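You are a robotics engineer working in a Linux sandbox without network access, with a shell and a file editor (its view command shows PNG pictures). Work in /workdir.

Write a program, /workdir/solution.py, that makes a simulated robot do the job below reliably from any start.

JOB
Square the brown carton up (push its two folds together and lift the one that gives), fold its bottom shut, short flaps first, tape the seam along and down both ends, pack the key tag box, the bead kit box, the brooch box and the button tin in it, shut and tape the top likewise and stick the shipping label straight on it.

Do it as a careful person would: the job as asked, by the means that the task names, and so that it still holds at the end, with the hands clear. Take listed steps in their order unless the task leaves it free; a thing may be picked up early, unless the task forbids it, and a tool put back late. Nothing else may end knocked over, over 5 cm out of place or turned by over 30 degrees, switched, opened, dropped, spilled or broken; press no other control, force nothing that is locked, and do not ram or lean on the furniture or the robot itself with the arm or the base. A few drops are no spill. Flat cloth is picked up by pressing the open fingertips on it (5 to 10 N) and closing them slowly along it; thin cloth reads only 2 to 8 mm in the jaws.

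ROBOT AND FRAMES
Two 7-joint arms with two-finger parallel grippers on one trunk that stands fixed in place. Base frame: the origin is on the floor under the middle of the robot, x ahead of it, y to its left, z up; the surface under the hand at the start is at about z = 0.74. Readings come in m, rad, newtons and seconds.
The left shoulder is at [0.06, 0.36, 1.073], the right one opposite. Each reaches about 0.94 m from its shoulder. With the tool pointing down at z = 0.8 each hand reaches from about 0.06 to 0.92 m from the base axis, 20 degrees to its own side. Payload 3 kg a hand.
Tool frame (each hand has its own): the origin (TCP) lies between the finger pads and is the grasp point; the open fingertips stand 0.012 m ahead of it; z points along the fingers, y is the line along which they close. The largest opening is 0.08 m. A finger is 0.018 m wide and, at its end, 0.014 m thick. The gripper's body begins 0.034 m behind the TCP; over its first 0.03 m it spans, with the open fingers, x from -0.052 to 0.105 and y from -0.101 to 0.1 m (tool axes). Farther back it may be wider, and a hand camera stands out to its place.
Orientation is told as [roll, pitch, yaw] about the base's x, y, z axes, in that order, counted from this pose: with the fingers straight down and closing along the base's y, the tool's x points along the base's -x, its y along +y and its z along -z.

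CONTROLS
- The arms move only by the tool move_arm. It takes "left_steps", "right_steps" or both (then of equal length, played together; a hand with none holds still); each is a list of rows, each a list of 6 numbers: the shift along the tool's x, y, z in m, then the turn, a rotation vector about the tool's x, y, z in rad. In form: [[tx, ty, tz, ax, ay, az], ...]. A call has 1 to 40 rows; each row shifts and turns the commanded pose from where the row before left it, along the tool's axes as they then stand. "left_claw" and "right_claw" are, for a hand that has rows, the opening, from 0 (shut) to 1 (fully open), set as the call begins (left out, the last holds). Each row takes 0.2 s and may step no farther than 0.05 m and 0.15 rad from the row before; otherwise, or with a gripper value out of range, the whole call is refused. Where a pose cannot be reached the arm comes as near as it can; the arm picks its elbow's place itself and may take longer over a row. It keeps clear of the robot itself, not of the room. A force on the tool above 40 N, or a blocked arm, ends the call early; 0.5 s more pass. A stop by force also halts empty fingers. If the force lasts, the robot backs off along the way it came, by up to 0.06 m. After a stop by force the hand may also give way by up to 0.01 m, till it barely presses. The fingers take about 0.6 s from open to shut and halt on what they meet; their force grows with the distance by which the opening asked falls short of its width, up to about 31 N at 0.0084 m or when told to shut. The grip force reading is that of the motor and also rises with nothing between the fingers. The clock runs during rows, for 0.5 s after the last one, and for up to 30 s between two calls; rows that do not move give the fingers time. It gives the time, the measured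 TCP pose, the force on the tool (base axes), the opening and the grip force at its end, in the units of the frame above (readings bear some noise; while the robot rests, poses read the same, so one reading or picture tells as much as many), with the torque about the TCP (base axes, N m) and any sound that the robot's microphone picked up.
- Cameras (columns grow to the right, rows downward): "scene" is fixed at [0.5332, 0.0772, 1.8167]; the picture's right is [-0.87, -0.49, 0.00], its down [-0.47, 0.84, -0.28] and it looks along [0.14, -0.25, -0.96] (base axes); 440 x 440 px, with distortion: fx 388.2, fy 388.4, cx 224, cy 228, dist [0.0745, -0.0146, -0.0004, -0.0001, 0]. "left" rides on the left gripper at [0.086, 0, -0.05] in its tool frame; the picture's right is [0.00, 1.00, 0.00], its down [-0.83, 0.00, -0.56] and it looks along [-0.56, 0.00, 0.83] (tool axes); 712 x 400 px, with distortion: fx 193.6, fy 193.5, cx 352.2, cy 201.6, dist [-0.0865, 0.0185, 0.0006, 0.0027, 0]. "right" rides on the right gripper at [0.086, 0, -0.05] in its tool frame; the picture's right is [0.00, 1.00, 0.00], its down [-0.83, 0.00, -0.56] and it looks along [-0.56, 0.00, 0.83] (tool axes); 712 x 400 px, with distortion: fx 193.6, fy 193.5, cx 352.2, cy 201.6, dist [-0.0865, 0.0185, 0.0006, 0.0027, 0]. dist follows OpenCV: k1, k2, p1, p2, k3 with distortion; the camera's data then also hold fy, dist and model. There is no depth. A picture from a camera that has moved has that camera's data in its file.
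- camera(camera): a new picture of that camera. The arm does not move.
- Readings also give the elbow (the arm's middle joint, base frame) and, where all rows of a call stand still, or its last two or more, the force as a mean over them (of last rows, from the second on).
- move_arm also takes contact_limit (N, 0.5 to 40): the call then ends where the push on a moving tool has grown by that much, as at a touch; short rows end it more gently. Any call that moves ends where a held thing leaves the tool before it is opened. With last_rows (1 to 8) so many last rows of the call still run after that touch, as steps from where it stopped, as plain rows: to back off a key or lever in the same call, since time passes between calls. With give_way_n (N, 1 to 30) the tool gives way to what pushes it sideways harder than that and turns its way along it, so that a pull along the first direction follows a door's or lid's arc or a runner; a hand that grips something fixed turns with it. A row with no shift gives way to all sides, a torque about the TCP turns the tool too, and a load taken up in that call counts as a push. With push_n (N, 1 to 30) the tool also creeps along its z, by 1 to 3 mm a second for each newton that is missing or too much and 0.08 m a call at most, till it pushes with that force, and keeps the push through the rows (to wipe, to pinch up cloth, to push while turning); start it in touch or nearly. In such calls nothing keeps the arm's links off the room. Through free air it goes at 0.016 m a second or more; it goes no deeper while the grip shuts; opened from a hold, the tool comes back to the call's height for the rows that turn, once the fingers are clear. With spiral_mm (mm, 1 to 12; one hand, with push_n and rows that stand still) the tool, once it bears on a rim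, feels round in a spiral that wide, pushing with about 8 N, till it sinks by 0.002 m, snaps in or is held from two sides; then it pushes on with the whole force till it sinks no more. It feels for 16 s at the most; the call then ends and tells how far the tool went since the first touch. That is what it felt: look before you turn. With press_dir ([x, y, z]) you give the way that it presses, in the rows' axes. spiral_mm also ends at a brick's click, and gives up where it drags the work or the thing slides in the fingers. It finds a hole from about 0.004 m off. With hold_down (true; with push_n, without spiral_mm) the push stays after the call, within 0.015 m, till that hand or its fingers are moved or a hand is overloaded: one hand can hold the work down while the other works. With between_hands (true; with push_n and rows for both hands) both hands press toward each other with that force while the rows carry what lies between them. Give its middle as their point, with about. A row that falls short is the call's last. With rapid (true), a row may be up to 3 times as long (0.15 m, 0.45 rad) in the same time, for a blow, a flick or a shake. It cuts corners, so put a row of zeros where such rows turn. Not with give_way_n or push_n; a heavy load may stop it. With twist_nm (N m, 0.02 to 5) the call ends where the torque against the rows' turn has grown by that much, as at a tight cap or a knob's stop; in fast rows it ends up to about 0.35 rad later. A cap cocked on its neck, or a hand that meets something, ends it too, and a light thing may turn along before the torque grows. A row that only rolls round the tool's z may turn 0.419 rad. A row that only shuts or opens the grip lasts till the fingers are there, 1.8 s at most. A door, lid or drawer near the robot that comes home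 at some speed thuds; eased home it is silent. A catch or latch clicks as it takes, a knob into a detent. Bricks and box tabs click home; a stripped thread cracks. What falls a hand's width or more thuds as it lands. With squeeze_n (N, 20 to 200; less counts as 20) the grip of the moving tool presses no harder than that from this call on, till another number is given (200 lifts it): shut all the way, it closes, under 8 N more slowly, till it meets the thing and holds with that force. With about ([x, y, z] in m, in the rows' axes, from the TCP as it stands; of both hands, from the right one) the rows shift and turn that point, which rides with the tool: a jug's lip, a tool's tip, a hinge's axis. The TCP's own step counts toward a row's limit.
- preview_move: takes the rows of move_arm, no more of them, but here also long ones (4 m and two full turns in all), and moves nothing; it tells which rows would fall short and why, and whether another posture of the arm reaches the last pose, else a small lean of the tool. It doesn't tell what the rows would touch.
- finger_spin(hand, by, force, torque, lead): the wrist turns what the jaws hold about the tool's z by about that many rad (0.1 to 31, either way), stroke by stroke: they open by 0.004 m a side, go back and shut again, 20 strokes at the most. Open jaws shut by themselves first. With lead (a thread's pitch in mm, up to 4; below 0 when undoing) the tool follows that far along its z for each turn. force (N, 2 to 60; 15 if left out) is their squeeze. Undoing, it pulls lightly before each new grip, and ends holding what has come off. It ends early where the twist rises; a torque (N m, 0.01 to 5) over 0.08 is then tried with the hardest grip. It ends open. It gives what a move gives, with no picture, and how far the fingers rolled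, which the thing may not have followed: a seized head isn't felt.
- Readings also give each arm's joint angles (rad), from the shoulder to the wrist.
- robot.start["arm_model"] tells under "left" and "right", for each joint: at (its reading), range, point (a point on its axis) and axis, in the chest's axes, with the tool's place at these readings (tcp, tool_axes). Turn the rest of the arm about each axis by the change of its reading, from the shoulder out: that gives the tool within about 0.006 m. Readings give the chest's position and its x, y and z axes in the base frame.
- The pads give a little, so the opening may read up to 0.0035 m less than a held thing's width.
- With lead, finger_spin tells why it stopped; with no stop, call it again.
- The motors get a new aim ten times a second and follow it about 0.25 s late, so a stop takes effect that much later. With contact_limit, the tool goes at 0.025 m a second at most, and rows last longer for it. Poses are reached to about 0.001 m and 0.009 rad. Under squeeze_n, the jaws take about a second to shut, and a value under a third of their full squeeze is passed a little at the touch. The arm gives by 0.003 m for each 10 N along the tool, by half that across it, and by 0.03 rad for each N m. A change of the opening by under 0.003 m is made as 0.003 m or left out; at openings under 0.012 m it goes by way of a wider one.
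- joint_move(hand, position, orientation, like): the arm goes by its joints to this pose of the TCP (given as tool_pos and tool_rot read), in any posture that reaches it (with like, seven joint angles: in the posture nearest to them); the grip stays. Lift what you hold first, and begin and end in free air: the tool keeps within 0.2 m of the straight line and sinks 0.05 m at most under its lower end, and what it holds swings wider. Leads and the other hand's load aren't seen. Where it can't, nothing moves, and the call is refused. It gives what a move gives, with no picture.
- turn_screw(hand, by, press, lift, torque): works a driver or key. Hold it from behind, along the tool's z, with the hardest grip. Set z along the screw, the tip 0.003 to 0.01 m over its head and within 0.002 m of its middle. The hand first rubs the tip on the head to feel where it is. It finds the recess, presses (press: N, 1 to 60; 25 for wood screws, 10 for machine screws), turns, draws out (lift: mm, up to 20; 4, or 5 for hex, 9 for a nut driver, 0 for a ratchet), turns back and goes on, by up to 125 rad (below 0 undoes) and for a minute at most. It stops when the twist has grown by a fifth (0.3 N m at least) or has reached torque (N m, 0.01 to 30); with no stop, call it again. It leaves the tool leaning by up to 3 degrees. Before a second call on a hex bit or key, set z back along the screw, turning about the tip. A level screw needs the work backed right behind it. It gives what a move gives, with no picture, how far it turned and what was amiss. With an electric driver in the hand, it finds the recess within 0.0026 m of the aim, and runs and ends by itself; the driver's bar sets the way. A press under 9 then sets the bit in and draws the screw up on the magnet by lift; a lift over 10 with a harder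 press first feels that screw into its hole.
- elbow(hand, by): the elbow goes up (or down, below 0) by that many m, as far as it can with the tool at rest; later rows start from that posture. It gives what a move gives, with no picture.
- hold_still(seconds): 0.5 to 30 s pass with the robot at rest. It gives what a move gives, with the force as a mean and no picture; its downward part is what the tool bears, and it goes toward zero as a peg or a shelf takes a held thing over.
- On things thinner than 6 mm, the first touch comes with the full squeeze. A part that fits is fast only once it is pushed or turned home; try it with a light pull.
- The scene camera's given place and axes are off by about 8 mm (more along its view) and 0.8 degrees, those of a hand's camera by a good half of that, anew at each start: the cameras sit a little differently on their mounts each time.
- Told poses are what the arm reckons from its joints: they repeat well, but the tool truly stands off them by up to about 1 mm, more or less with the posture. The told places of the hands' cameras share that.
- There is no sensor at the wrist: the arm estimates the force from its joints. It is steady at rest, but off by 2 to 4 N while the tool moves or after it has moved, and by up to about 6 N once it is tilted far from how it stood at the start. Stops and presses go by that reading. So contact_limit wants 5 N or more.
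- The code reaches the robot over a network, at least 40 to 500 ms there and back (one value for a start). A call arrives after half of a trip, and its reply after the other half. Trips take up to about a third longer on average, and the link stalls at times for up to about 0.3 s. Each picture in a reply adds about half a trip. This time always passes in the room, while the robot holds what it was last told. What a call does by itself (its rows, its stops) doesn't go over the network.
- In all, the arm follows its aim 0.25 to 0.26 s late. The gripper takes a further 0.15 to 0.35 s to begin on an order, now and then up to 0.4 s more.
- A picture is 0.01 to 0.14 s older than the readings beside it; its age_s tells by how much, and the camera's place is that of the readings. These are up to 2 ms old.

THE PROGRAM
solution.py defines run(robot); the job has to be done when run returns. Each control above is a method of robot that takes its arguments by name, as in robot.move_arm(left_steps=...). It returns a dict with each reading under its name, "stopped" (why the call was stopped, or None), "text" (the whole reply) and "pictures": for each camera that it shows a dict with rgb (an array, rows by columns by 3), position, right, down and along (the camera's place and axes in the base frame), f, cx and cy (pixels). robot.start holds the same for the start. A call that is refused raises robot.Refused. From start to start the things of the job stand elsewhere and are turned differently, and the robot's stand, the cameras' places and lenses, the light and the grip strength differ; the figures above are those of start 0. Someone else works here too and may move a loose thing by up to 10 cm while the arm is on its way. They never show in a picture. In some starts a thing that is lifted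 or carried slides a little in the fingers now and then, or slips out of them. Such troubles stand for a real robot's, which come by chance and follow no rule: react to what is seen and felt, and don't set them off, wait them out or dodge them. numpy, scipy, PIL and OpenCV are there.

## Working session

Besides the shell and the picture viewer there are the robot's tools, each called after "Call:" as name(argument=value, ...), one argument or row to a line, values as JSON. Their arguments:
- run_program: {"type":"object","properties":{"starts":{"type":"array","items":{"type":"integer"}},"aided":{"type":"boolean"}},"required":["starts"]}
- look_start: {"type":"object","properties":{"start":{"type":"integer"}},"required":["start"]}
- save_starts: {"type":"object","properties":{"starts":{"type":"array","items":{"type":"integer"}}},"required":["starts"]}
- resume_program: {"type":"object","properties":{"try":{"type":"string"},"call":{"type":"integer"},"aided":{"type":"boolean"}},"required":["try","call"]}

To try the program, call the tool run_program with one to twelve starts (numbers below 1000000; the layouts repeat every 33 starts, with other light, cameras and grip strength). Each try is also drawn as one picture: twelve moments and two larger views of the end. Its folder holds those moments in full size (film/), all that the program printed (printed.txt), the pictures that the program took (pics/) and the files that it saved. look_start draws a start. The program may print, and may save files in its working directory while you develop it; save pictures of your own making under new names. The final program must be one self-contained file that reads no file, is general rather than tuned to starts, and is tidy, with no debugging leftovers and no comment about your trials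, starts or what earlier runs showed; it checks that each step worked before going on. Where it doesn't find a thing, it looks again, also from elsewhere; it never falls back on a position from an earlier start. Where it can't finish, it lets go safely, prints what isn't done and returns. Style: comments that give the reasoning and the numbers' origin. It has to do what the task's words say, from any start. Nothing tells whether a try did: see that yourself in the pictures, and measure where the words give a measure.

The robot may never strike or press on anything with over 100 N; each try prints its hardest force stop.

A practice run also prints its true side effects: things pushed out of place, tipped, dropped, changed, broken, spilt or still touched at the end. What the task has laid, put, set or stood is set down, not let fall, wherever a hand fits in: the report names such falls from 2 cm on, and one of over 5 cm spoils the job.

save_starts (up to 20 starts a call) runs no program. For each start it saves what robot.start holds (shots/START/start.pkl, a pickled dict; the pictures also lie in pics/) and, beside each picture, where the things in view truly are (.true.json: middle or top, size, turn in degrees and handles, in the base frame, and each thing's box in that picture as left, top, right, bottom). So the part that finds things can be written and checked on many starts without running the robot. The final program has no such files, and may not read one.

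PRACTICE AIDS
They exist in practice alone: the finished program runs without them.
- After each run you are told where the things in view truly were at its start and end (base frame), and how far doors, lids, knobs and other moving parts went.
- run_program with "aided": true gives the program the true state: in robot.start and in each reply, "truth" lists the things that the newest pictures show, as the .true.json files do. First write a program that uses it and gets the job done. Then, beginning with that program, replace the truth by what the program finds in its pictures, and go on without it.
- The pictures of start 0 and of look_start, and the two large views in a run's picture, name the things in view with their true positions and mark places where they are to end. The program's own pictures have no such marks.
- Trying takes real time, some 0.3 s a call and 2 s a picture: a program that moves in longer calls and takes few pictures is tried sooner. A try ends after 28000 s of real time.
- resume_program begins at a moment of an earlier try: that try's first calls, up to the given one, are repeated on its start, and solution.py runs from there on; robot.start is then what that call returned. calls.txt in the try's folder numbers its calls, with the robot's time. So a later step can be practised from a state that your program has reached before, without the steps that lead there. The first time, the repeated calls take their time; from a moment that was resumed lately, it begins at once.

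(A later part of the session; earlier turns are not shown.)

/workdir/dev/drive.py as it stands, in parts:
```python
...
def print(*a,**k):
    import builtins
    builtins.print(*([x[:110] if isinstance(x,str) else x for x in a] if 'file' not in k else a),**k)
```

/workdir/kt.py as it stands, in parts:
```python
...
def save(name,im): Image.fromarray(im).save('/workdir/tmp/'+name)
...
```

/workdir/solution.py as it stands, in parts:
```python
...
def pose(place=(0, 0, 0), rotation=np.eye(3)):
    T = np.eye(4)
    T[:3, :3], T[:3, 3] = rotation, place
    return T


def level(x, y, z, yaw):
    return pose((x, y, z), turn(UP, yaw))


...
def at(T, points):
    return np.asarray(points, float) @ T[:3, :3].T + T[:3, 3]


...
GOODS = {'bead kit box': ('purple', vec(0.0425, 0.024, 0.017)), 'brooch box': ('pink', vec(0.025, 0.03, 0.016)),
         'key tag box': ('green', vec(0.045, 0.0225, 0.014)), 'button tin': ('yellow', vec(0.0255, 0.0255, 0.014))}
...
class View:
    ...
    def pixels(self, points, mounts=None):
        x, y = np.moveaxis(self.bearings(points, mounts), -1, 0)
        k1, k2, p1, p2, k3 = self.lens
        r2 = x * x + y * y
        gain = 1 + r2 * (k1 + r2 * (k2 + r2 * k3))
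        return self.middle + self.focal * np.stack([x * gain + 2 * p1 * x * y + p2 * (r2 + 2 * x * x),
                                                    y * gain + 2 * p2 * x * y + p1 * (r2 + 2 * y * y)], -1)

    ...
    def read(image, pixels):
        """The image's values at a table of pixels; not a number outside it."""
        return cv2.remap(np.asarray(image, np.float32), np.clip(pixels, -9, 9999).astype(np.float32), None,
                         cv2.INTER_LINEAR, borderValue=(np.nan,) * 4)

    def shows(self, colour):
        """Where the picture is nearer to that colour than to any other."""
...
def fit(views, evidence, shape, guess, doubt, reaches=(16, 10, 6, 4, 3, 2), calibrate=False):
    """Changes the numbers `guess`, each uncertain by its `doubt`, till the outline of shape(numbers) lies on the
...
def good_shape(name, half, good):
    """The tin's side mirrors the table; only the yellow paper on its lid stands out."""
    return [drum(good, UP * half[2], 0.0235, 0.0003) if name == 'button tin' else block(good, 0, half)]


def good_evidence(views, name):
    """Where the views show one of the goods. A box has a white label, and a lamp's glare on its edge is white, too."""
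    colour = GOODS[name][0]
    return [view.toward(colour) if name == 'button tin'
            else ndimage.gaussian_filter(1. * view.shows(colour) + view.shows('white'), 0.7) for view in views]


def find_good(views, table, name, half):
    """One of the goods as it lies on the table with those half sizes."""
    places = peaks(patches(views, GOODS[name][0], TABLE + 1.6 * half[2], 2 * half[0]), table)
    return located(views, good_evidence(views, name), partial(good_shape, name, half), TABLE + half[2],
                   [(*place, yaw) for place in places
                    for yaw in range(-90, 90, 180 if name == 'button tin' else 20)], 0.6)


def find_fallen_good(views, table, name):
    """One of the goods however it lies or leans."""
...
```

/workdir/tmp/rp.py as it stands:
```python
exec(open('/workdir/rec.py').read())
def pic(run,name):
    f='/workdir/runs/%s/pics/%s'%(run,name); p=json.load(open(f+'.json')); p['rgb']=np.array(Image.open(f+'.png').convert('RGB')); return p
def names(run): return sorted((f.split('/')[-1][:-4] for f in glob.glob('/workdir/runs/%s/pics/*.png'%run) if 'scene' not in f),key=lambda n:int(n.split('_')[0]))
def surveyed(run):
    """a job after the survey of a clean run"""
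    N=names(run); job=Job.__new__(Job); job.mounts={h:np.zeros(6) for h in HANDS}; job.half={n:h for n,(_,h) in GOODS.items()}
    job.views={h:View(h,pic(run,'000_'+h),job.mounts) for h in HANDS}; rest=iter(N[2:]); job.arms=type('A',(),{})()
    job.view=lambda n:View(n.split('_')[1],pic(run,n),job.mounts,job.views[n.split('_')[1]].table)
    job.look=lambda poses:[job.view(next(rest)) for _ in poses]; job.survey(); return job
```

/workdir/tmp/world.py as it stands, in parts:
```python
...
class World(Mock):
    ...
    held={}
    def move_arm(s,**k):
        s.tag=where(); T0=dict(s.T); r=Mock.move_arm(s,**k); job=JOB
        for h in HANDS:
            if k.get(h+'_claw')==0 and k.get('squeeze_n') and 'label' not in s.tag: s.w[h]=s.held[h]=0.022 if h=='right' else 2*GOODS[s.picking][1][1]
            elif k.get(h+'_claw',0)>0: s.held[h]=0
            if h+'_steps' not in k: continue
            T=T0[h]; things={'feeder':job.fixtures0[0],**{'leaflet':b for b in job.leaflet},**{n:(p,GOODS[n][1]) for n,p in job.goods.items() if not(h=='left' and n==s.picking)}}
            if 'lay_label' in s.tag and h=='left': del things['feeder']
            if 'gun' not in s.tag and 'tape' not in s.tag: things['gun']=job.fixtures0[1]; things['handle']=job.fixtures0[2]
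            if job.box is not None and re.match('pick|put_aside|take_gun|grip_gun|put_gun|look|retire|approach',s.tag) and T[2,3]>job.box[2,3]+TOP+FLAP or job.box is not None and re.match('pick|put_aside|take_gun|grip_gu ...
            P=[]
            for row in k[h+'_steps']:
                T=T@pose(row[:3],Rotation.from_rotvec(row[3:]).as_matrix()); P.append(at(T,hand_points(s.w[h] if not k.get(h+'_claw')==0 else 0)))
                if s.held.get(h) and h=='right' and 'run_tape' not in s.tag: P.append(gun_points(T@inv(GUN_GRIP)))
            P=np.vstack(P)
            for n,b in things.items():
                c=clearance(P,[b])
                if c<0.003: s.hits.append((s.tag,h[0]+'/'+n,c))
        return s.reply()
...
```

```bash
cd /workdir; sed -n '/    def grasps/,/    def square_up/p' src/e_job.py; sed -n '/    def clear_feeder/,$p' src/e_job.py
```

```text
    def grasps(self, name, choices=None, shift=0):
        """Grasps on one of the goods, or on it after a shift. They come best first, each with its merit: room round
        the hand, and plainness."""
        half, rated = self.half[name], []
        spins = range(0, 360, 30 if name == 'button tin' else 180)
        offsets = (0, 0.02, -0.02) if half[0] > 0.04 else (0,)
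        choices = choices or [(offset, depth, lean, tilt) for offset in offsets for depth in (0.018, 0.012)
                              for lean in (0, 20, -20) for tilt in (0, 12, -12, 22, -22)]
        things, points = self.others(name), hand_points(2 * half[1] + 0.016)
        for spin in spins:
            for offset, depth, lean, tilt in choices:
                grasp = grasp_pose(half, spin, offset, depth, lean, tilt)
                tool = shifted(self.goods[name], shift) @ grasp
                room = min(clearance(at(tool, points), things), at(tool, points)[:, 2].min() - TABLE, 0.008)
                awkward = abs(lean) / 20 + abs(tilt) / 8 + abs(offset) / 0.02 + abs(depth - 0.018) / 0.01 + tool[0, 0]
                rated.append((room - 0.0007 * awkward, grasp))
        return sorted(rated, key=lambda entry: -entry[0])

    def best_grasp(self, name, choices, onward):
        """The merit of the best grasp that the arm can make, the grasp and its path; onward(grasp) is what follows."""
        for merit, grasp in self.grasps(name, choices)[:40]:
            tool = self.goods[name] @ grasp
            path = [raised(tool, 0.075), tool, raised(tool, 0.06)] + onward(grasp)
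            if merit > -0.004 and self.arms.ease('left', path) > 0.1:
                return merit, grasp, path
        return -1, None, None

    def pick(self, name, choices, onward):
        """Takes one of the goods up with the left hand, and gives the grasp."""
        chosen, self.handled = [], name

        def find(views):
            found = find_good(views, self.table, name, self.half[name])
            if found is None:
                return None
            # Of the turns in which the thing looks the same, keep the one that it was known by.
            spin = wrap(heading(found[:3, 0]) - heading(self.goods[name][:3, 0]), 180) * (name != 'button tin')
            return level(*found[:3, 3], heading(self.goods[name][:3, 0]) + spin)

        def plan(place):
            self.goods[name] = place
            _, grasp, path = self.best_grasp(name, choices, onward)
            if grasp is None:
                raise Trouble('the %s cannot be grasped where it lies' % name)
            chosen.append(grasp)
            return {'left': path}

        self.goods[name] = self.approach(name, find, self.goods[name], plan)
        tool = self.goods[name] @ chosen[-1]
        self.arms.move({'left': raised(tool, 0.03)}, opening={'left': 2 * self.half[name][1] + 0.016}, step=0.02)
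        # If it has been moved since that look, a finger may land on it; 15 N are less than the lightest grip.
        self.arms.move({'left': tool}, step=0.005, contact_limit=15)
        if distance(self.arms.aim['left'], tool) > 0.005:
            raise Slipped('the fingers do not get down beside the %s' % name)
        self.take_hold(name)
        self.arms.move({'left': raised(tool, 0.06)}, step=0.015)
        return chosen[-1]

    def take_hold(self, name):
        self.arms.grip({'left': 0}, squeeze_n=20)
        if abs(self.arms.width('left') - 2 * self.half[name][1]) > 0.006:
            raise Slipped('the %s is not in the hand' % name)

    def free_place(self, name, *following):
        """A place for one of the goods that is near by and leaves places for those that follow."""
        half = vec(0.045, 0.03, 0.017)      # the largest of the goods' sizes
        places = np.array([(x, y) for x in sweep(self.front + 0.06, 0.8, 0.015) for y in sweep(0.08, 0.46, 0.02)])
        around = np.array([(x, y, 0) for x in sweep(-0.045, 0.045, 0.015) for y in sweep(-0.03, 0.03, 0.015)])
        hand = at(grasp_pose(self.half[name], 0, 0, 0.012), hand_points(0.076))

        def lack(place, things):
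            # It must lie on the table, outside the room that the work needs, and be easy to take up again.
            good = level(*place, TABLE + half[2], 0)
            return np.maximum((0.1 * (not self.table[cell_of(place + (0, 0.055))]),
                               0.03 - clearance(self.needed, [(good, half)]),
                               0.012 - clearance(at(good, np.vstack([around, hand])), things),
                               np.linalg.norm(place - SHOULDER['left'][:2]) - 0.73), 0).sum()
        now, later = (np.array([lack(place, things) for place in places])
                      for things in (self.others(name), self.others(name, *following)))
        taken = np.maximum(0.105 - np.abs(places[:, None] - places).max(2), 0)

        def drawback(first):
            total, left = now[first], later + taken[first]
            for _ in following:
                total, left = total + left.min(), left + taken[left.argmin()]
            return 30 * total + np.linalg.norm(places[first] - self.goods[name][:2, 3])
        return places[min(range(len(places)), key=drawback)]

    def put_aside(self, name, *following):
        for _ in range(3):
            if self.best_grasp(name, None, lambda grasp: [])[1] is None:
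                self.draw_out(name)
        half, others, place = self.half[name], self.others(name), self.free_place(name, *following)

        def goal(grasp):
            return min((level(*place, TABLE + half[2], yaw)
                        for yaw in range(0, 360, 30 if name == 'button tin' else 180)),
                       key=lambda good: (good @ grasp)[0, 0])

        grasp = self.pick(name, None, lambda grasp: [raised(goal(grasp) @ grasp, 0.06), goal(grasp) @ grasp])
        # It is carried low, in case it slips, unless that takes it too near to the feeder.
        way = [raised(T, 0.06) for T in (self.goods[name], goal(grasp))]
        if min(clearance(np.vstack([block(T, 0, half), at(T @ grasp, hand_points(0.08))]), others)
               for T in densify(way)) < 0.015:
            way = [raised(T, 0.05) for T in way]
        self.arms.move({'left': [T @ grasp for T in way] + [raised(goal(grasp) @ grasp, 0.025)]}, step=0.03)
        self.set_down([raised(goal(grasp) @ grasp, -0.003)])
        self.goods[name], self.handled = goal(grasp), None
        self.arms.move({'left': raised(self.arms.aim['left'], 0.06)}, step=0.02)

    def draw_out(self, name):
        """Slides one of the goods away from where it lies too far off or too near to others for a grasp."""
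        good, half, things = self.goods[name], self.half[name], self.others(name)
        surface = at(good, [(x, y, -0.01) for x in sweep(-half[0], half[0], 0.015)
                            for y in sweep(-half[1], half[1], 0.015)])
        round_about = [vec(cosd(angle), sind(angle)) for angle in range(0, 360, 20)]

        def drawback(way):
            place = good[:2, 3] + way[:2]
            lack = (0.003 - clearance(np.vstack([surface + share * way for share in sweep(0.2, 1, 0.2)]), things),
                    0.008 - self.grasps(name, [(0, 0.012, 0, 0)], way)[0][0], self.front + 0.05 - place[0],
                    0.1 * (not self.table[cell_of(place + (0, 0.045))]),
                    np.linalg.norm(place - SHOULDER['left'][:2]) - 0.73)
            return np.maximum(lack, 0) @ (3, 1, 3, 3, 0.5) + 0.05 * np.linalg.norm(way)

        def room(path):
            return min(clearance(np.vstack([at(T, hand_points(0)) for T in densify(path)]), things), 0.008)
        way = min((length * vec(*ahead, 0) for ahead in round_about for length in (0.04, 0.07, 0.1)), key=drawback)
        paths = [raking_path(at(good, UP * half[2]) + 0.008 * unit(way), lean, camera, way)
                 for lean in (0, 25, 45) for camera in round_about]
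        for path in sorted(paths, key=room, reverse=True):
            if room(path) > 0 and self.arms.ease('left', path) > 0.1:
                self.handled = name
                self.rake('left', path)
                self.goods[name] = shifted(good, way)
                return self.settle()
        raise Trouble('the %s is out of reach' % name)

    def settle(self):
        """Sees how the one of the goods has come to rest that was lost, and nudges it till it lies on the table.
        The box is high enough to pack it on a narrow side, too."""
        name = self.handled
        if name not in self.goods:
            return
        half, near = GOODS[name][1], self.goods[name][:2, 3]
        self.retire('right')
        for _ in range(6):
            good = self.locate(name, partial(find_fallen_good, name=name), 'left', [near, self.site + (0, 0.25)], 0.34)
            up = np.abs(good[2, :3]).argmax()
            if abs(good[2, up]) > cosd(15) and good[2, 3] - TABLE - 0.012 < half[up] <= 0.03:
                order = ([2, 1, 0], [0, 2, 1], [0, 1, 2])[up]
                self.goods[name] = level(*good[:2, 3], TABLE + half[up], heading(good[:3, order[0]]))
                self.half[name], self.handled = half[order], None
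                return
            near = self.nudge(name, good)
        raise Trouble('the %s does not lie flat' % name)

    def nudge(self, name, good):
        """Pushes near the top of a thing that stands on end, leans or lies on others. Gives where it should fall."""
        half, things = GOODS[name][1], self.others(name)
        corners = block(good, 0, half)
        height = max(corners[:, 2].max() - 0.012, TABLE + 0.02)

        def choice(way, yaw):
            ahead = vec(cosd(way), sind(way), 0)
            reach = np.ptp(corners @ ahead) / 2 + 0.014
            first, last = (placed((*(good[:3, 3] + (gone - reach) * ahead)[:2], height),
                                  turn(UP, yaw) @ DOWN, FINGERTIP)
                           for gone in (-0.012, 0.05))
            fallen = level(*(good[:3, 3] + 0.055 * ahead)[:2], TABLE + half[2], heading(good[:3, 0]))
            room = (clearance(np.vstack([at(T, hand_points(0)) for T in densify([first, last])]), things),
                    clearance(block(fallen, 0, half), things), (fallen[0, 3] - self.front - 0.06) / 2)
            # It tips over most easily along its thin way.
            merit = 3 * min(room[0], 0.005) + np.minimum(room[1:], 0.02).sum() + 0.05 * abs(ahead @ good[:3, 2])
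            return merit - 1e-5 * abs(yaw), [raised(first, 0.06), first, last, raised(last, 0.06)], fallen[:2, 3]
        for _, path, place in sorted((choice(way, yaw) for way in range(0, 360, 20) for yaw in (-90, -45, 0, 45)),
                                     key=lambda entry: -entry[0]):
            if self.arms.ease('left', path) > 0.1:
                self.arms.prepare('left', path)
                self.arms.move({'left': path[0]}, opening={'left': 0})
                self.arms.move({'left': path[1:3]}, step=0.005, contact_limit=10)
                self.arms.move({'left': raised(self.arms.aim['left'], 0.06)}, step=0.015)
                return place
        raise Trouble('the %s is out of reach' % name)

    def set_down(self, path, hand='left'):
        self.arms.move({hand: path}, step=0.0025, contact_limit=6)
        self.arms.grip({hand: self.arms.width(hand) + 0.014})

    # ------------------------------------------------------------ the carton

    def square_up(self):
    def clear_feeder(self):
        """Turns the box for the label, and slides it out of the way of the hand that takes that off the feeder."""
        needed = np.vstack([at(T, hand_points(0.05)) for slant in SLANTS for T in peel_path(self.label, slant)[:5]])

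        def drawback(site):
            box = level(*site, ON_BOTTOM, LABEL_YAW)
            moved = np.vstack([block(T, 0, (END, SIDE, TOP)) for T in densify([self.box, box])]
                              + [at(spin_pose(hand, box, END + 0.01), hand_points(0.06)) for hand in HANDS])
            lack = (self.front + 0.095 - site[0], 0.015 - clearance(needed, [(box, (END, SIDE, TOP))]),
                    0.012 - clearance(moved, self.fixtures()))
            return 10 * np.maximum(lack, 0).sum() + np.linalg.norm(site - (0.59, -0.15))
        self.site = min((vec(x, y) for x in sweep(0.5, 0.66, 0.02) for y in sweep(-0.28, 0.06, 0.02)), key=drawback)
        self.spin(LABEL_YAW - heading(self.box[:3, 0]))

    def stick_label(self):
        if self.label is not None:
            self.clear_feeder()
            self.lay_label()
        self.retire('left')
        self.measure_box(['right'])
        goal = self.box @ LABEL_GOAL
        label = find_stuck_label(list(self.views.values()), goal)
        self.retire('right')
        if label is None or distance(label, goal) > 0.02 or angle_between(label, goal) > 6:
            raise Trouble('the label does not lie straight on the box')

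    def lay_label(self):
        goal, avoid, chosen = self.box @ LABEL_GOAL, [(self.box, (END, SIDE, TOP))], []

        def plan(label):
            paths = [peel_path(label, slant) + lay_path(goal, slant) for slant in SLANTS]
            best = self.arms.easiest('left', paths, avoid, enough=0.3)
            chosen.append(SLANTS[best])
            return {'left': paths[best]}
        self.retire('right')
        self.label = self.approach('label', lambda views: find_label(views, self.table), self.label, plan, avoid)
        move, peel, lay = self.arms.move, peel_path(self.label, chosen[-1]), lay_path(goal, chosen[-1])
        move({'left': peel[:2]}, opening={'left': 0.05}, step=0.02)
        move({'left': peel[2:5]}, step=0.006)
        with suppress(Trouble):     # the jolt of the fingers' meeting may count as a blow
            self.arms.grip({'left': 0}, squeeze_n=200)
        move({'left': peel[5:]}, opening={'left': 0}, step=0.006)
        if on_feeder(self.picture('left'), self.label):
            raise Trouble('the label has stayed on the feeder')
        self.label = None
        move({'left': lay[:2]}, step=0.02)
        move({'left': lay[2:-2]}, step=0.005)
        # The right hand holds the label down while the left one draws its fingers off, and then presses it all on.
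        self.arms.prepare('right', [rub_pose(goal, 0.16, 0.06), rub_pose(goal, 0.04, 0)], hand_boxes(lay[-3:]))
        move({'right': rub_pose(goal, 0.16, 0.06)}, opening={'right': 0.04})
        move({'right': [rub_pose(goal, 0.04, 0.03), rub_pose(goal, 0.04, 0.005)]}, step=0.012)
        height = 0.005 - self.feel('right', -UP, 7, 0.0004, 0.02)
        self.arms.grip({'left': 0.012})
        move({'left': lay[-2]}, step=0.004)
        move({'left': lay[-1]}, step=0.015)
        self.retire('left')
        presses = [rub_pose(goal, x, z) for x in sweep(0.02, -0.048, 0.018) for z in (0.012, height, height, 0.012)]
        move({'right': [rub_pose(goal, 0.04, 0.012)] + presses}, step=0.006)


def run(robot):
    job = Job(robot)
    steps = job.steps()
    for number, (name, step) in enumerate(steps):
        if not job.attempt(name, step):
            print('Not done: %s.' % ', '.join(name for name, _ in steps[number:]))
            return
    print('The carton is packed, taped and labelled.')
```

```bash
cd /workdir; sed -n 130,390p src/d_eyes.py; ls runs/144_start118/pics | grep png | sort -n | tr '\n' ' '; echo; ls runs/144_start116/pics | grep png | sort -n | tail -32 | tr '\n' ' '
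```

```text
    def edges(self, solids, evidence, reach):
        """Seeks the edge, where `evidence` falls from 1 to 0, within `reach` steps of each outline point. A step
        is a pixel, or 0.002 m where that is more. Gives the points' weights, their outward steps, by how many
        of those the edges lie out, and how many were sought."""
        weights, outward = self.outline(solids)
        if not len(weights):
            return weights, outward, np.zeros(0), 0
        points, steps = weights @ np.vstack(solids), np.arange(-reach - 3, reach + 4)
        zoom = np.maximum(1, 0.002 * self.focal[0] / np.linalg.norm(points - self.told[:3, 3], axis=1))[:, None]
        profile = self.read(evidence, self.pixels(points)[:, None] + (outward * zoom)[:, None] * steps[:, None])
        stretch = np.lib.stride_tricks.sliding_window_view(profile, 6, 1)
        inner, here, after, outer = stretch[..., :3].max(2), stretch[..., 2], stretch[..., 3], stretch[..., 3:].min(2)
        half = (inner + outer) / 2
        crossing = (inner > 0.65) & (here >= half) & (after < half) & (outer < 0.3 * np.maximum(inner, 1))
        offsets = np.where(crossing, steps[2:-3] + (here - half) / np.where(crossing, here - after, 1), np.inf)
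        offsets = offsets[np.arange(len(offsets)), np.abs(offsets).argmin(1)]
        hit = np.isfinite(offsets)
        return weights[hit], (outward / zoom)[hit], offsets[hit], np.isfinite(profile[:, reach + 3]).sum()

    def misfit(self, solids, evidence):
        """How many outline points lack the thing's colour 3 pixels inside, or still have it 3 pixels outside."""
        weights, outward = self.outline(solids)
        if not len(weights):
            return 0
        pixels = self.pixels(weights @ np.vstack(solids))
        inside, outside = self.read(evidence, np.array([pixels - 3 * outward, pixels + 3 * outward]))
        return np.sum(inside < 0.4) + np.sum(np.abs(outside - 1) < 0.25)


def fit(views, evidence, shape, guess, doubt, reaches=(16, 10, 6, 4, 3, 2), calibrate=False):
    """Changes the numbers `guess`, each uncertain by its `doubt`, till the outline of shape(numbers) lies on the
    edges in the views. Gives the numbers and the share of the outline that lies within a pixel of an edge.
    One more number is fitted, the fringe that blur adds to an outline, and on demand the cameras' mounts."""
    mounts, size = views[0].mounts, len(guess)
    if calibrate:
        guess, doubt = np.r_[(guess, *mounts.values())], np.r_[doubt, np.tile(np.repeat((0.0002, 0.006), 3), 2)]
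    guess, doubt = np.r_[guess, 0], np.r_[doubt, 0.2]
    numbers, support = guess, 0.

    def mounted(trial):
        return dict(zip(HANDS, trial[size:-1].reshape(2, 6))) if calibrate else mounts

    def outwardness(trial):
        corners = np.vstack(shape(trial[:size]))
        return trial[-1] + np.concatenate([(view.pixels(weights @ corners, mounted(trial)) * outward).sum(1)
                                           for view, (weights, outward, _, _) in zip(views, found)])

    for reach in reaches:
        solids = shape(numbers[:size])
        found = [view.edges(solids, image, reach) for view, image in zip(views, evidence)]
        offsets, before = np.concatenate([edges[2] for edges in found]) - numbers[-1], outwardness(numbers)
        if len(offsets) < 8:
            return numbers[:size], 0.
        slopes = np.column_stack([(outwardness(numbers + step) - before) * 100 for step in np.diag(doubt / 100)])
        change = np.zeros(len(numbers))
        for _ in range(6):
            # Edges far off the outline belong to something else, and weigh little.
            weighted = slopes.T / (1 + ((offsets - slopes @ change) / (reach / 4)) ** 2)
            change = np.linalg.solve(weighted @ slopes + np.eye(len(numbers)),
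                                     weighted @ offsets - (numbers - guess) / doubt)
        numbers = numbers + change * doubt
        mounts.update(mounted(numbers))
        support = np.sum(np.abs(offsets - slopes @ change) < 1) / sum(edges[3] for edges in found)
    return numbers[:size], support


def best_fit(views, evidence, shape, guesses, doubt):
    tried = [fit(views, evidence, shape, guess, doubt, (16, 8, 4, 2)) for guess in guesses]
    return fit(views, evidence, shape, max(tried, key=lambda result: result[1])[0], doubt, (4, 3, 2))


def share_of(views, colours, height):
    """For each place of GRID at that height, the share of the views that show one of the colours there."""
    layers = []
    for view in views:
        pixels = view.pixels(np.insert(GRID, 2, height, 2))
        aside, down = np.moveaxis((pixels - view.middle) / view.focal, -1, 0)
        hidden = (down > 0.28) & (np.abs(aside) > 0.28) | (down > 0.8)      # by the open fingers, by the hand
        hidden |= np.linalg.norm(GRID - view.told[:2, 3], axis=2) > 0.65     # too far off to tell
        layers.append(np.where(hidden, np.nan, view.read(np.any([view.shows(name) for name in colours], 0), pixels)))
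    return np.nansum(layers, 0) / np.maximum(np.isfinite(layers).sum(0), 1)


def camera_shift(views):
    """How far the camera of these views sits off its told place. What is dark in all of them is the pads of the
    open fingers, 0.08 m apart; their inner and upper edges give the middle between them."""
    light, view, corners = np.max([view.light for view in views], 0), views[0], []
    for side in (-1, 1):
        left, top = (view.middle + (88 * side - 42, 35)).astype(int)
        window = light[top:top + 100, left:left + 85]
        rows, columns = np.nonzero(
            largest(ndimage.binary_opening(window < 1.45 * np.percentile(window, 6), iterations=2)))
        corners.append((left + side * (side * columns).min(), top + rows.min()))
    rays = cv2.undistortPoints(((corners - view.middle) / view.focal)[:, None], np.eye(3), np.array(view.lens))[:, 0]
    shift = PADS - 0.08 / (rays[1, 0] - rays[0, 0]) * np.r_[rays.mean(0), 1]
    return shift if np.linalg.norm(shift) < 0.018 and abs(rays[1, 1] - rays[0, 1]) < 0.02 else np.zeros(3)


def largest(mask):
    parts = ndimage.label(mask)[0]
    return parts == np.bincount(parts[mask], minlength=2)[1:].argmax() + 1


def find_table(views):
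    """The places of GRID on the table. What lies on it may cut its bare surface into several parts."""
    parts = ndimage.label(ndimage.binary_opening(share_of(views, ['table'], TABLE) > 0.45, iterations=3))[0]
    bare = (parts > 0) & (np.bincount(parts.ravel())[parts] * CELL ** 2 > 0.015)
    hull = cv2.convexHull(np.argwhere(bare)[:, ::-1].astype(np.int32))
    return cv2.fillConvexPoly(np.zeros(bare.shape, np.uint8), hull, 1) > 0


def find_leaflet(views, table, label):
    """The room that the leaflet takes, as a box, if there is one. All views agree on white along its foot."""
    white = (share_of(views, ['white'], TABLE) > 0.75) & ndimage.binary_erosion(table, iterations=4)
    white &= np.linalg.norm(GRID - label[:2, 3], axis=2) > 0.16
    foot = GRID[ndimage.binary_opening(white, np.ones((2, 20)))]        # longer than any label on the goods
    if not len(foot):
        return []
    low, high = foot.min(0), foot.max(0)
    frame = pose((low[0], (low[1] + high[1]) / 2, TABLE), turn((0, 1, 0), 15))      # it leans back
    return [(frame @ pose((0.15, 0, 0.2)), (0.15, (high[1] - low[1]) / 2, 0.25))]


def patches(views, colour, height, size):
    return ndimage.gaussian_filter(share_of(views, [colour], height), 0.4 * size / CELL)


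def peaks(score, region):
    """The two or three places that score best in the region or up to 0.04 m outside it."""
    tops = (score == ndimage.maximum_filter(score, 15)) & ndimage.binary_dilation(region, iterations=8)
    best = np.argsort(-score[tops])[:3]
    return [place for place, value in zip(GRID[tops][best], score[tops][best]) if value >= 0.2 * score[tops].max()]


def located(views, evidence, shape, height, guesses, least, calibrate=False):
    """The level pose at that height in which a rigid shape fits the views, or None if it has less support than
    `least`. Many views agree less well than one, but they don't agree by chance either, so less is asked of them."""
    def placed_shape(numbers):
        return shape(level(*numbers[:2], height, numbers[2]))
    if not guesses:
        return None
    numbers, support = best_fit(views, evidence, placed_shape, guesses, (0.03, 0.03, 20))
    if calibrate and support > 0.1:
        numbers, support = fit(views, evidence, placed_shape, numbers, (0.03, 0.03, 20), calibrate=True)
    return level(*numbers[:2], height, numbers[2]) if support >= least / len(views) ** 0.25 else None


def find_flat(views, table, known=None):
    """The flat carton. When it is found for the first time, the cameras' mounts are fitted along with it."""
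    evidence = [view.toward('brown') for view in views]
    places = peaks(patches(views, 'brown', TABLE + 0.01, 0.25), table)[:1]
    flat = located(views, evidence, flat_shape, TABLE,
                   [(*place, yaw) for place in places for yaw in range(-180, 0, 15)], 0.15)
    if flat is None:
        return None

    # The dark slits between the upper flaps lie a short wall's width from the fold that gives.
    def slit_light(frame):
        points = at(frame, [[((WID - LEN) / 2 + x, y, 0.012) for x in sweep(-0.008, 0.008, 0.001)]
                            for y in (-0.11, -0.09, -0.07, 0.07, 0.09, 0.11)])
        lines = np.vstack([view.read(view.light, view.pixels(points)) for view in views])
        return np.nanmean(lines.min(1) / lines.max(1))
    flat = min((flat, flat @ level(0, 0, 0, 180)), key=slit_light if known is None else partial(angle_between, known))
    return located(views, evidence, flat_shape, TABLE, [(*flat[:2, 3], heading(flat[:3, 0]))], 0.3, known is None)


def good_shape(name, half, good):
    """The tin's side mirrors the table; only the yellow paper on its lid stands out."""
    return [drum(good, UP * half[2], 0.0235, 0.0003) if name == 'button tin' else block(good, 0, half)]


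def good_evidence(views, name):
    """Where the views show one of the goods. A box has a white label, and a lamp's glare on its edge is white, too."""
    colour = GOODS[name][0]
    return [view.toward(colour) if name == 'button tin'
            else ndimage.gaussian_filter(1. * view.shows(colour) + view.shows('white'), 0.7) for view in views]


def find_good(views, table, name, half):
    """One of the goods as it lies on the table with those half sizes."""
    places = peaks(patches(views, GOODS[name][0], TABLE + 1.6 * half[2], 2 * half[0]), table)
    return located(views, good_evidence(views, name), partial(good_shape, name, half), TABLE + half[2],
                   [(*place, yaw) for place in places
                    for yaw in range(-90, 90, 180 if name == 'button tin' else 20)], 0.6)


def find_fallen_good(views, table, name):
    """One of the goods however it lies or leans."""
    def frame(numbers):
        return pose(numbers[:3], Rotation.from_rotvec(numbers[3:], degrees=True).as_matrix())
    colour, half = GOODS[name]
    heights = TABLE + sweep(0.02, 0.1, 0.01)
    # A patch of that colour counts for less if there is more round it, as on a wall.
    score = np.array([patches(views, colour, z, half[1]) - patches(views, colour, z, 0.15) for z in heights])
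    middles = [(*place, heights[score[(slice(None), *cell_of(place))].argmax()])
               for place in peaks(score.max(0), ndimage.binary_erosion(table, iterations=10))]
    # A box looks the same after a half turn, so turns of up to a quarter either way are enough.
    guesses = [(*middle, *spin) for middle in middles for spin in product(sweep(-72, 72, 36), repeat=3)]
    if not guesses:
        return None
    numbers, support = best_fit(views, good_evidence(views, name),
                                lambda numbers: good_shape(name, half, frame(numbers)),
                                guesses, (0.02, 0.02, 0.02, 15, 15, 15))
    return frame(numbers) if support >= 0.55 else None


def find_gun(views, table):
    rolls = peaks(patches(views, 'orange', TABLE + 0.04, 0.11) * patches(views, 'red', TABLE + 0.055, 0.07), table)
    guesses = [(*(roll - (turn(UP, yaw) @ ROLL)[:2]), yaw) for roll in rolls[:1] for yaw in range(-180, 180, 15)]
    return located(views, [1.3 * view.toward('red', 'orange') for view in views], lambda gun: gun_shape(gun)[:2],
                   TABLE + GUN_MIDDLE, guesses, 0.42)


def find_fallen_gun(views, table):
    """The gun however it lies or stands. Its handle is one of the straight bars on which the views agree to be red."""
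    def frame(numbers):
        return placed(numbers[:3], Rotation.from_euler('ZYX', numbers[3:], degrees=True).as_matrix(), HANDLE)
    heights = TABLE + sweep(0.02, 0.25, 0.01)
    red = np.dstack([share_of(views, ['red', 'pink'], height) * table for height in heights])
    cells = np.argwhere(red > max(red.max() - 0.4, 0.3))
    if not len(cells):
        return None
    middles = np.c_[GRID[tuple(cells[:, :2].T)], heights[cells[:, 2]]][::len(cells) // 1500 + 1]
    reds = [ndimage.gaussian_filter(1. * view.shows('red') + view.shows('pink'), 2) for view in views]

    def redness(yaw, pitch):
        bars = middles[:, None] + np.outer(sweep(-0.06, 0.06, 0.012), frame((0, 0, 0, yaw, pitch, 0))[:3, 0])
        return np.nansum([view.read(image, view.pixels(bars)) for view, image in zip(views, reds)], (0, 2))
    ways = list(product(range(0, 180, 10), range(-60, 61, 15)))
    scores, guesses, upside_down = np.array([redness(*way) for way in ways]), [], []
    for _ in range(3):
        way, best = np.unravel_index(scores.argmax(), scores.shape)
        (yaw, pitch), middle = ways[way], middles[best]
        guesses += [(*middle, *ahead, roll) for ahead in ((yaw, pitch), (yaw + 180, -pitch))
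                    for roll in range(0, 360, 30)]
        upside_down += [(*middle[:2], TABLE + 0.017, yaw, -4, 177) for yaw in range(0, 360, 20)]    # as it rests then
        scores[:, np.linalg.norm(middles - middle, axis=1) < 0.07] = 0
    # Handle and roll are found by their colours, unless the plate lies on top and hides half of them.
    # Only the whole outline tells surely which way up they are.
    coloured, doubt = [1.3 * view.toward('red', 'orange') for view in views], (0.02, 0.02, 0.02, 10, 10, 15)
    rough = [fit(views, coloured, lambda numbers: gun_shape(frame(numbers))[:2], guess, doubt, (16, 8, 4))[0]
             for guess in guesses]
    numbers, support = best_fit(views, [np.linalg.norm(view.tint, axis=2) / 0.24 for view in views],
                                lambda numbers: gun_shape(frame(numbers)), rough + upside_down, doubt)
    sunk = TABLE - gun_points(frame(numbers))[:, 2].min()
    return raised(frame(numbers), max(sunk, 0)) if support >= 0.4 and sunk < 0.015 else None


def find_label(views, table):
    """The label on its feeder, with x running away from the robot: the feeder holds the near end out."""
    blank, dark = patches(views, 'white', LABEL_HEIGHT, 0.05), patches(views, 'black', LABEL_HEIGHT, 0.11)
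    places = peaks(blank ** 3 * dark ** 1.5, table)
    # Closing the print up leaves a blank sheet, and the feeder has a third of the paper's brightness.
    sheets = [ndimage.grey_closing(view.light, 3) for view in views]
    evidence = [(sheet / ndimage.maximum_filter(sheet, 15) - 0.33) / 0.67 for sheet in sheets]
    return located(views, evidence, lambda frame: [block(frame, 0, (*LABEL, 0.0002))], LABEL_HEIGHT,
                   [(*place, yaw) for place in places for yaw in range(-75, 90, 15)], 0.5)


def find_carton(views, frame_of, guess, uppers, lower):
    """The squared-up carton near the level pose `guess`; frame_of(level pose, skew) gives the box's frame, and
000_left.png 000_right.png 000_scene.png 006_left.png 007_right.png 015_left.png 016_right.png 022_left.png 023_right.png 031_left.png 046_left.png 060_left.png 070_left.png 075_left.png 080_left.png 084_left.png 095_left.png 100_left.png 103_left.png 107_left.png 110_left.png 115_left.png 119_left.png 123_left.png 127_left.png 132_left.png 135_left.png 139_left.png 143_left.png 147_left.png 150_left.png 155_left.png 159_left.png 162_left.png 170_left.png 174_left.png 177_left.png 181_left.png 184_left.png 188_left.png 192_left.png 196_left.png 199_left.png 203_left.png 207_left.png 210_left.png 215_left.png 219_left.png 222_left.png 226_left.png 230_left.png 233_left.png 240_left.png 244_left.png 247_left.png 251_left.png 254_left.png 258_left.png 262_left.png 266_left.png 269_left.png 272_left.png 277_left.png 280_left.png 284_left.png 288_left.png 292_left.png 295_left.png 299_left.png 302_left.png 309_left.png 313_left.png 316_left.png 319_left.png 323_left.png 327_left.png 330_left.png 334_left.png 337_left.png 341_left.png 345_left.png 348_left.png 352_left.png 356_left.png 360_left.png 363_left.png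 367_left.png 370_left.png 
1035_left.png 1040_left.png 1041_right.png 1057_left.png 1059_right.png 1073_left.png 1074_right.png 1086_left.png 1087_right.png 1100_right.png 1135_right.png 1136_left.png 1140_left.png 1141_right.png 1154_left.png 1155_right.png 1161_left.png 1166_left.png 1189_right.png 1190_left.png 1197_left.png 1198_right.png 1204_right.png 1205_left.png 1212_left.png 1213_right.png 1219_right.png 1220_left.png 1227_left.png 1228_right.png 1234_right.png 1235_left.png 
```

```bash
cd /workdir; python3 - <<'E'
from PIL import Image,ImageDraw
d='runs/144_start118/pics/'
names=['031','046','060','070','075','080','084','095','100','103','107','110']
o=Image.new('RGB',(3*600,4*400))
for i,n in enumerate(names):
    im=Image.open(d+n+'_left.png').rotate(180).crop((136,80,576,373)).resize((600,400),Image.LANCZOS); ImageDraw.Draw(im).text((4,4),n,fill=(255,255,0))
    o.paste(im,((i%3)*600,(i//3)*400))
o.save('tmp/o.png')
E
sed -n 18,100p runs/144_start118/calls.txt | tr '\n' ';' | sed 's/move_arm/m/g'
```

```text
18 37.4 s camera;19 37.9 s camera;20 46.7 s m;21 50.0 s joint_move;22 51.1 s m;23 56.2 s m;24 58.5 s m;25 58.8 s camera;26 60.4 s m;27 62.4 s m;28 64.3 s m;29 65.9 s m;30 69.2 s m;31 72.4 s m;32 74.0 s m;33 75.4 s m;34 80.3 s m;35 82.5 s m;36 82.8 s camera;37 84.6 s m;38 86.6 s m;39 88.5 s m;40 90.2 s m;41 93.0 s m;42 96.3 s m;43 97.7 s m;44 99.1 s m;45 104.3 s m;46 106.5 s m;47 106.8 s camera;48 108.5 s m;49 110.5 s m;50 112.2 s m;51 113.6 s m;52 116.2 s m;53 121.5 s m;54 123.5 s m;55 123.8 s camera;56 125.3 s m;57 129.1 s joint_move;58 130.5 s m;59 130.9 s camera;60 132.5 s m;61 138.9 s joint_move;62 140.4 s m;63 140.7 s camera;64 151.2 s m;65 153.4 s m;66 153.7 s camera;67 156.2 s m;68 158.2 s m;69 160.2 s m;70 161.7 s m;71 163.1 s m;72 165.7 s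 m;73 170.8 s m;74 172.3 s m;75 172.7 s camera;76 174.3 s m;77 179.3 s joint_move;78 180.7 s m;79 181.0 s camera;80 184.1 s m;81 185.6 s m;82 186.0 s camera;83 197.9 s m;84 199.5 s m;85 199.8 s camera;86 202.9 s m;87 204.3 s m;88 204.7 s camera;89 206.2 s m;90 212.2 s joint_move;91 213.6 s m;92 213.9 s camera;93 224.6 s m;94 226.0 s m;95 226.4 s camera;96 228.1 s m;97 235.0 s joint_move;98 236.4 s m;99 236.7 s camera;100 239.9 s m;
```

View /workdir/tmp/o.png

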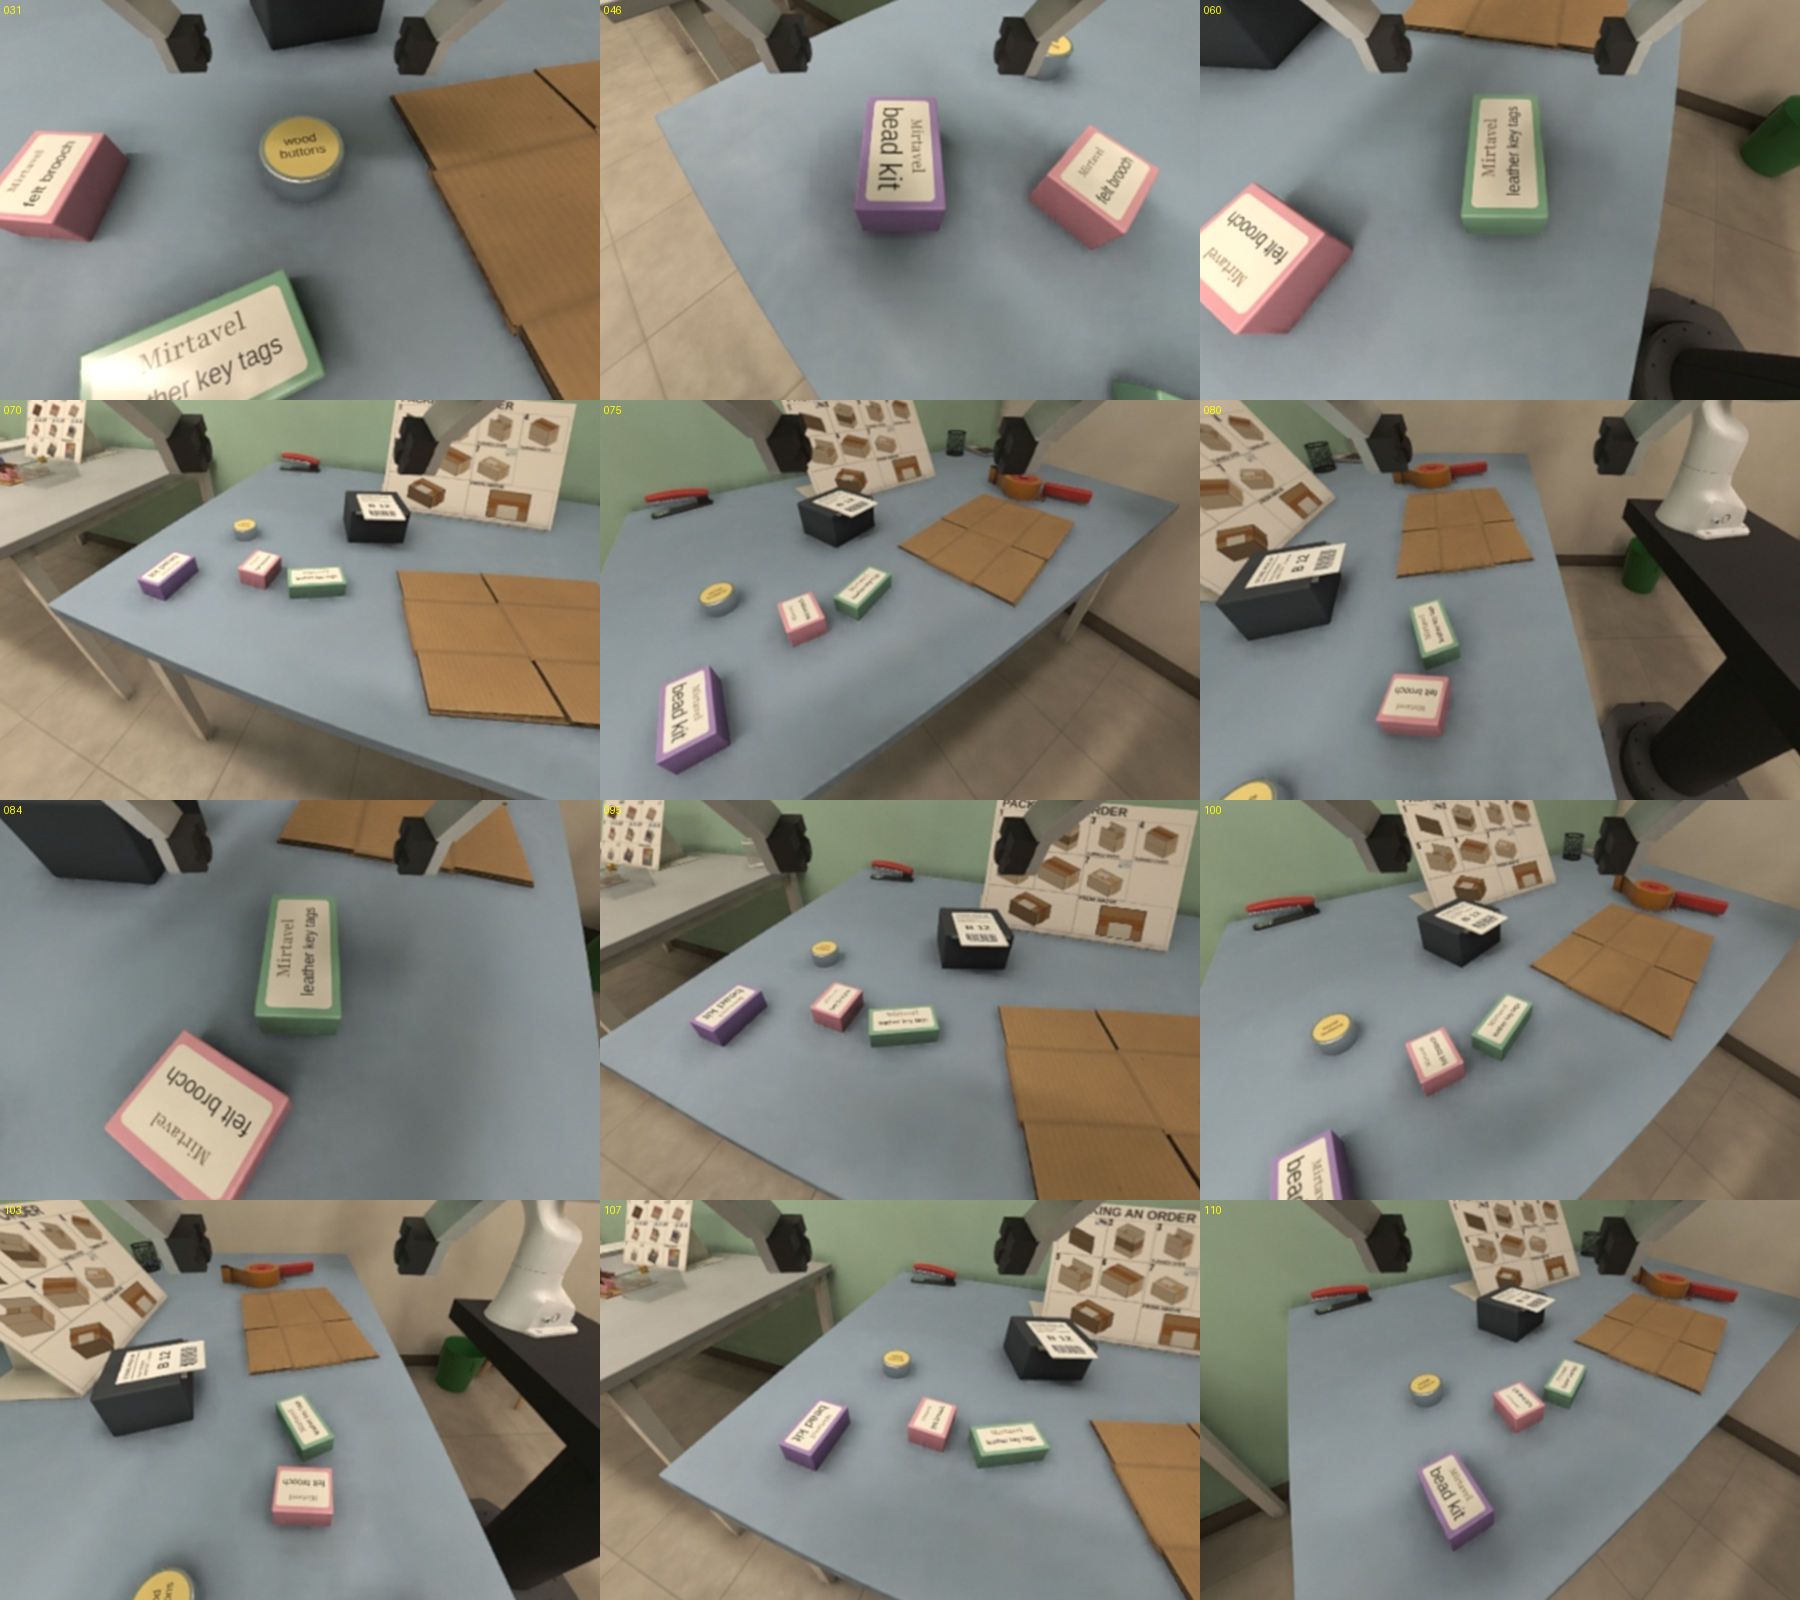

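```bash
cd /workdir; cat > tmp/k118.py <<'E'
exec(open('/workdir/tmp/rp.py').read())
run='144_start118'; job=surveyed(run); N=names(run); name='key tag box'; half=GOODS[name][1]
true=level(0.618,0.003,0.754,-64)
_bf=best_fit; LAST=[None]
def best_fit(*a):
    r=_bf(*a); LAST[0]=r; return r
def frame(n): return pose(n[:3],Rotation.from_rotvec(n[3:],degrees=True).as_matrix())
for trip in (('070','075','080'),('095','100','103'),('107','110','115'),('119','123','127')):
    V=[job.view(n+'_left') for n in trip]; F=find_fallen_good(V,job.table,name); r=LAST[0]
    ev=good_evidence(V,name)
    t=fit(V,ev,lambda n:good_shape(name,half,frame(n)),np.r_[true[:3,3],0,0,-64],(0.02,0.02,0.02,15,15,15),(4,3,2))
    G=find_good(V,job.table,name,half)
    print(trip,F is not None,np.round(r[0],3),'%.2f'%r[1],'| from truth',np.round(t[0],3),'%.2f'%t[1],'| flat',G is not None,'%.2f'%LAST[0][1])
V=[job.view(n+'_left') for n in ('095','100','103')]; ev=good_evidence(V,name); o=np.zeros((800,1200,3),np.uint8)
for i,(v,e,n) in enumerate(zip(V,ev,('095','100','103'))):
    c=v.pixels(true[:3,3]).astype(int); sl=np.s_[c[1]-40:c[1]+40,c[0]-40:c[0]+40]
    o[:400,400*i:400*i+400]=cv2.resize(pic(run,n+'_left')['rgb'][sl],(400,400),interpolation=cv2.INTER_NEAREST)
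    cl=np.dstack([v.shows('white')*255,v.shows('green')*255,v.shows('table')*120]).astype(np.uint8)
    o[400:,400*i:400*i+400]=cv2.resize(cl[sl],(400,400),interpolation=cv2.INTER_NEAREST)
    print(n,'table',np.round(v.table,2),'side tint',[np.round(v.read(v.tint,v.pixels(at(true,[[p]])))[0,0],2) for p in ((0,-0.0225,0),(0,0.0225,0),(-0.045,0,0),(0,0,0.014),(0,0.06,-0.014),(0,-0.06,-0.014))])
Image.fromarray(o).save('/workdir/tmp/o.png')
E
cat src/*.py > solution.py; time python3 tmp/k118.py
```

```text
('070', '075', '080') True [  0.619   0.002   0.753   4.561  -0.363 -63.116] 0.87 | from truth [  0.618   0.002   0.755  -2.604   4.384 -63.872] 0.88 | flat True 0.89
('095', '100', '103') False [  0.647   0.345   0.802 -73.021  -1.124  -1.885] 0.11 | from truth [  0.617   0.001   0.754   0.849   2.24  -63.954] 0.94 | flat True 0.97
('107', '110', '115') True [  0.617   0.002   0.755  -0.796   2.849 -63.818] 0.88 | from truth [  0.617   0.002   0.755  -0.78    2.79  -63.887] 0.89 | flat True 0.85
('119', '123', '127') False [  0.667   0.37    0.789 -39.856  34.977  75.008] 0.35 | from truth [  0.617   0.001   0.754   0.731   2.075 -63.978] 0.94 | flat True 0.95
095 table [-0.07  0.01  4.92] side tint [array([-0.15, -0.23], dtype=float32), array([ 0.13, -0.16], dtype=float32), array([-0.06, -0.11], dtype=float32), array([ 0.13, -0.14], dtype=float32), array([-0.,  0.], dtype=float32), array([ 0., -0.], dtype=float32)]
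100 table [-0.07  0.01  4.92] side tint [array([-0.15, -0.25], dtype=float32), array([ 0.02, -0.17], dtype=float32), array([-0.15, -0.23], dtype=float32), array([ 0.13, -0.14], dtype=float32), array([-0.  ,  0.01], dtype=float32), array([-0., -0.], dtype=float32)]
103 table [-0.07  0.01  4.92] side tint [array([ 0.11, -0.15], dtype=float32), array([-0.17, -0.16], dtype=float32), array([-0.14, -0.22], dtype=float32), array([ 0.14, -0.15], dtype=float32), array([-0.02, -0.  ], dtype=float32), array([0., 0.], dtype=float32)]
real	0m38.423s
user	0m35.050s
sys	0m0.396s
```

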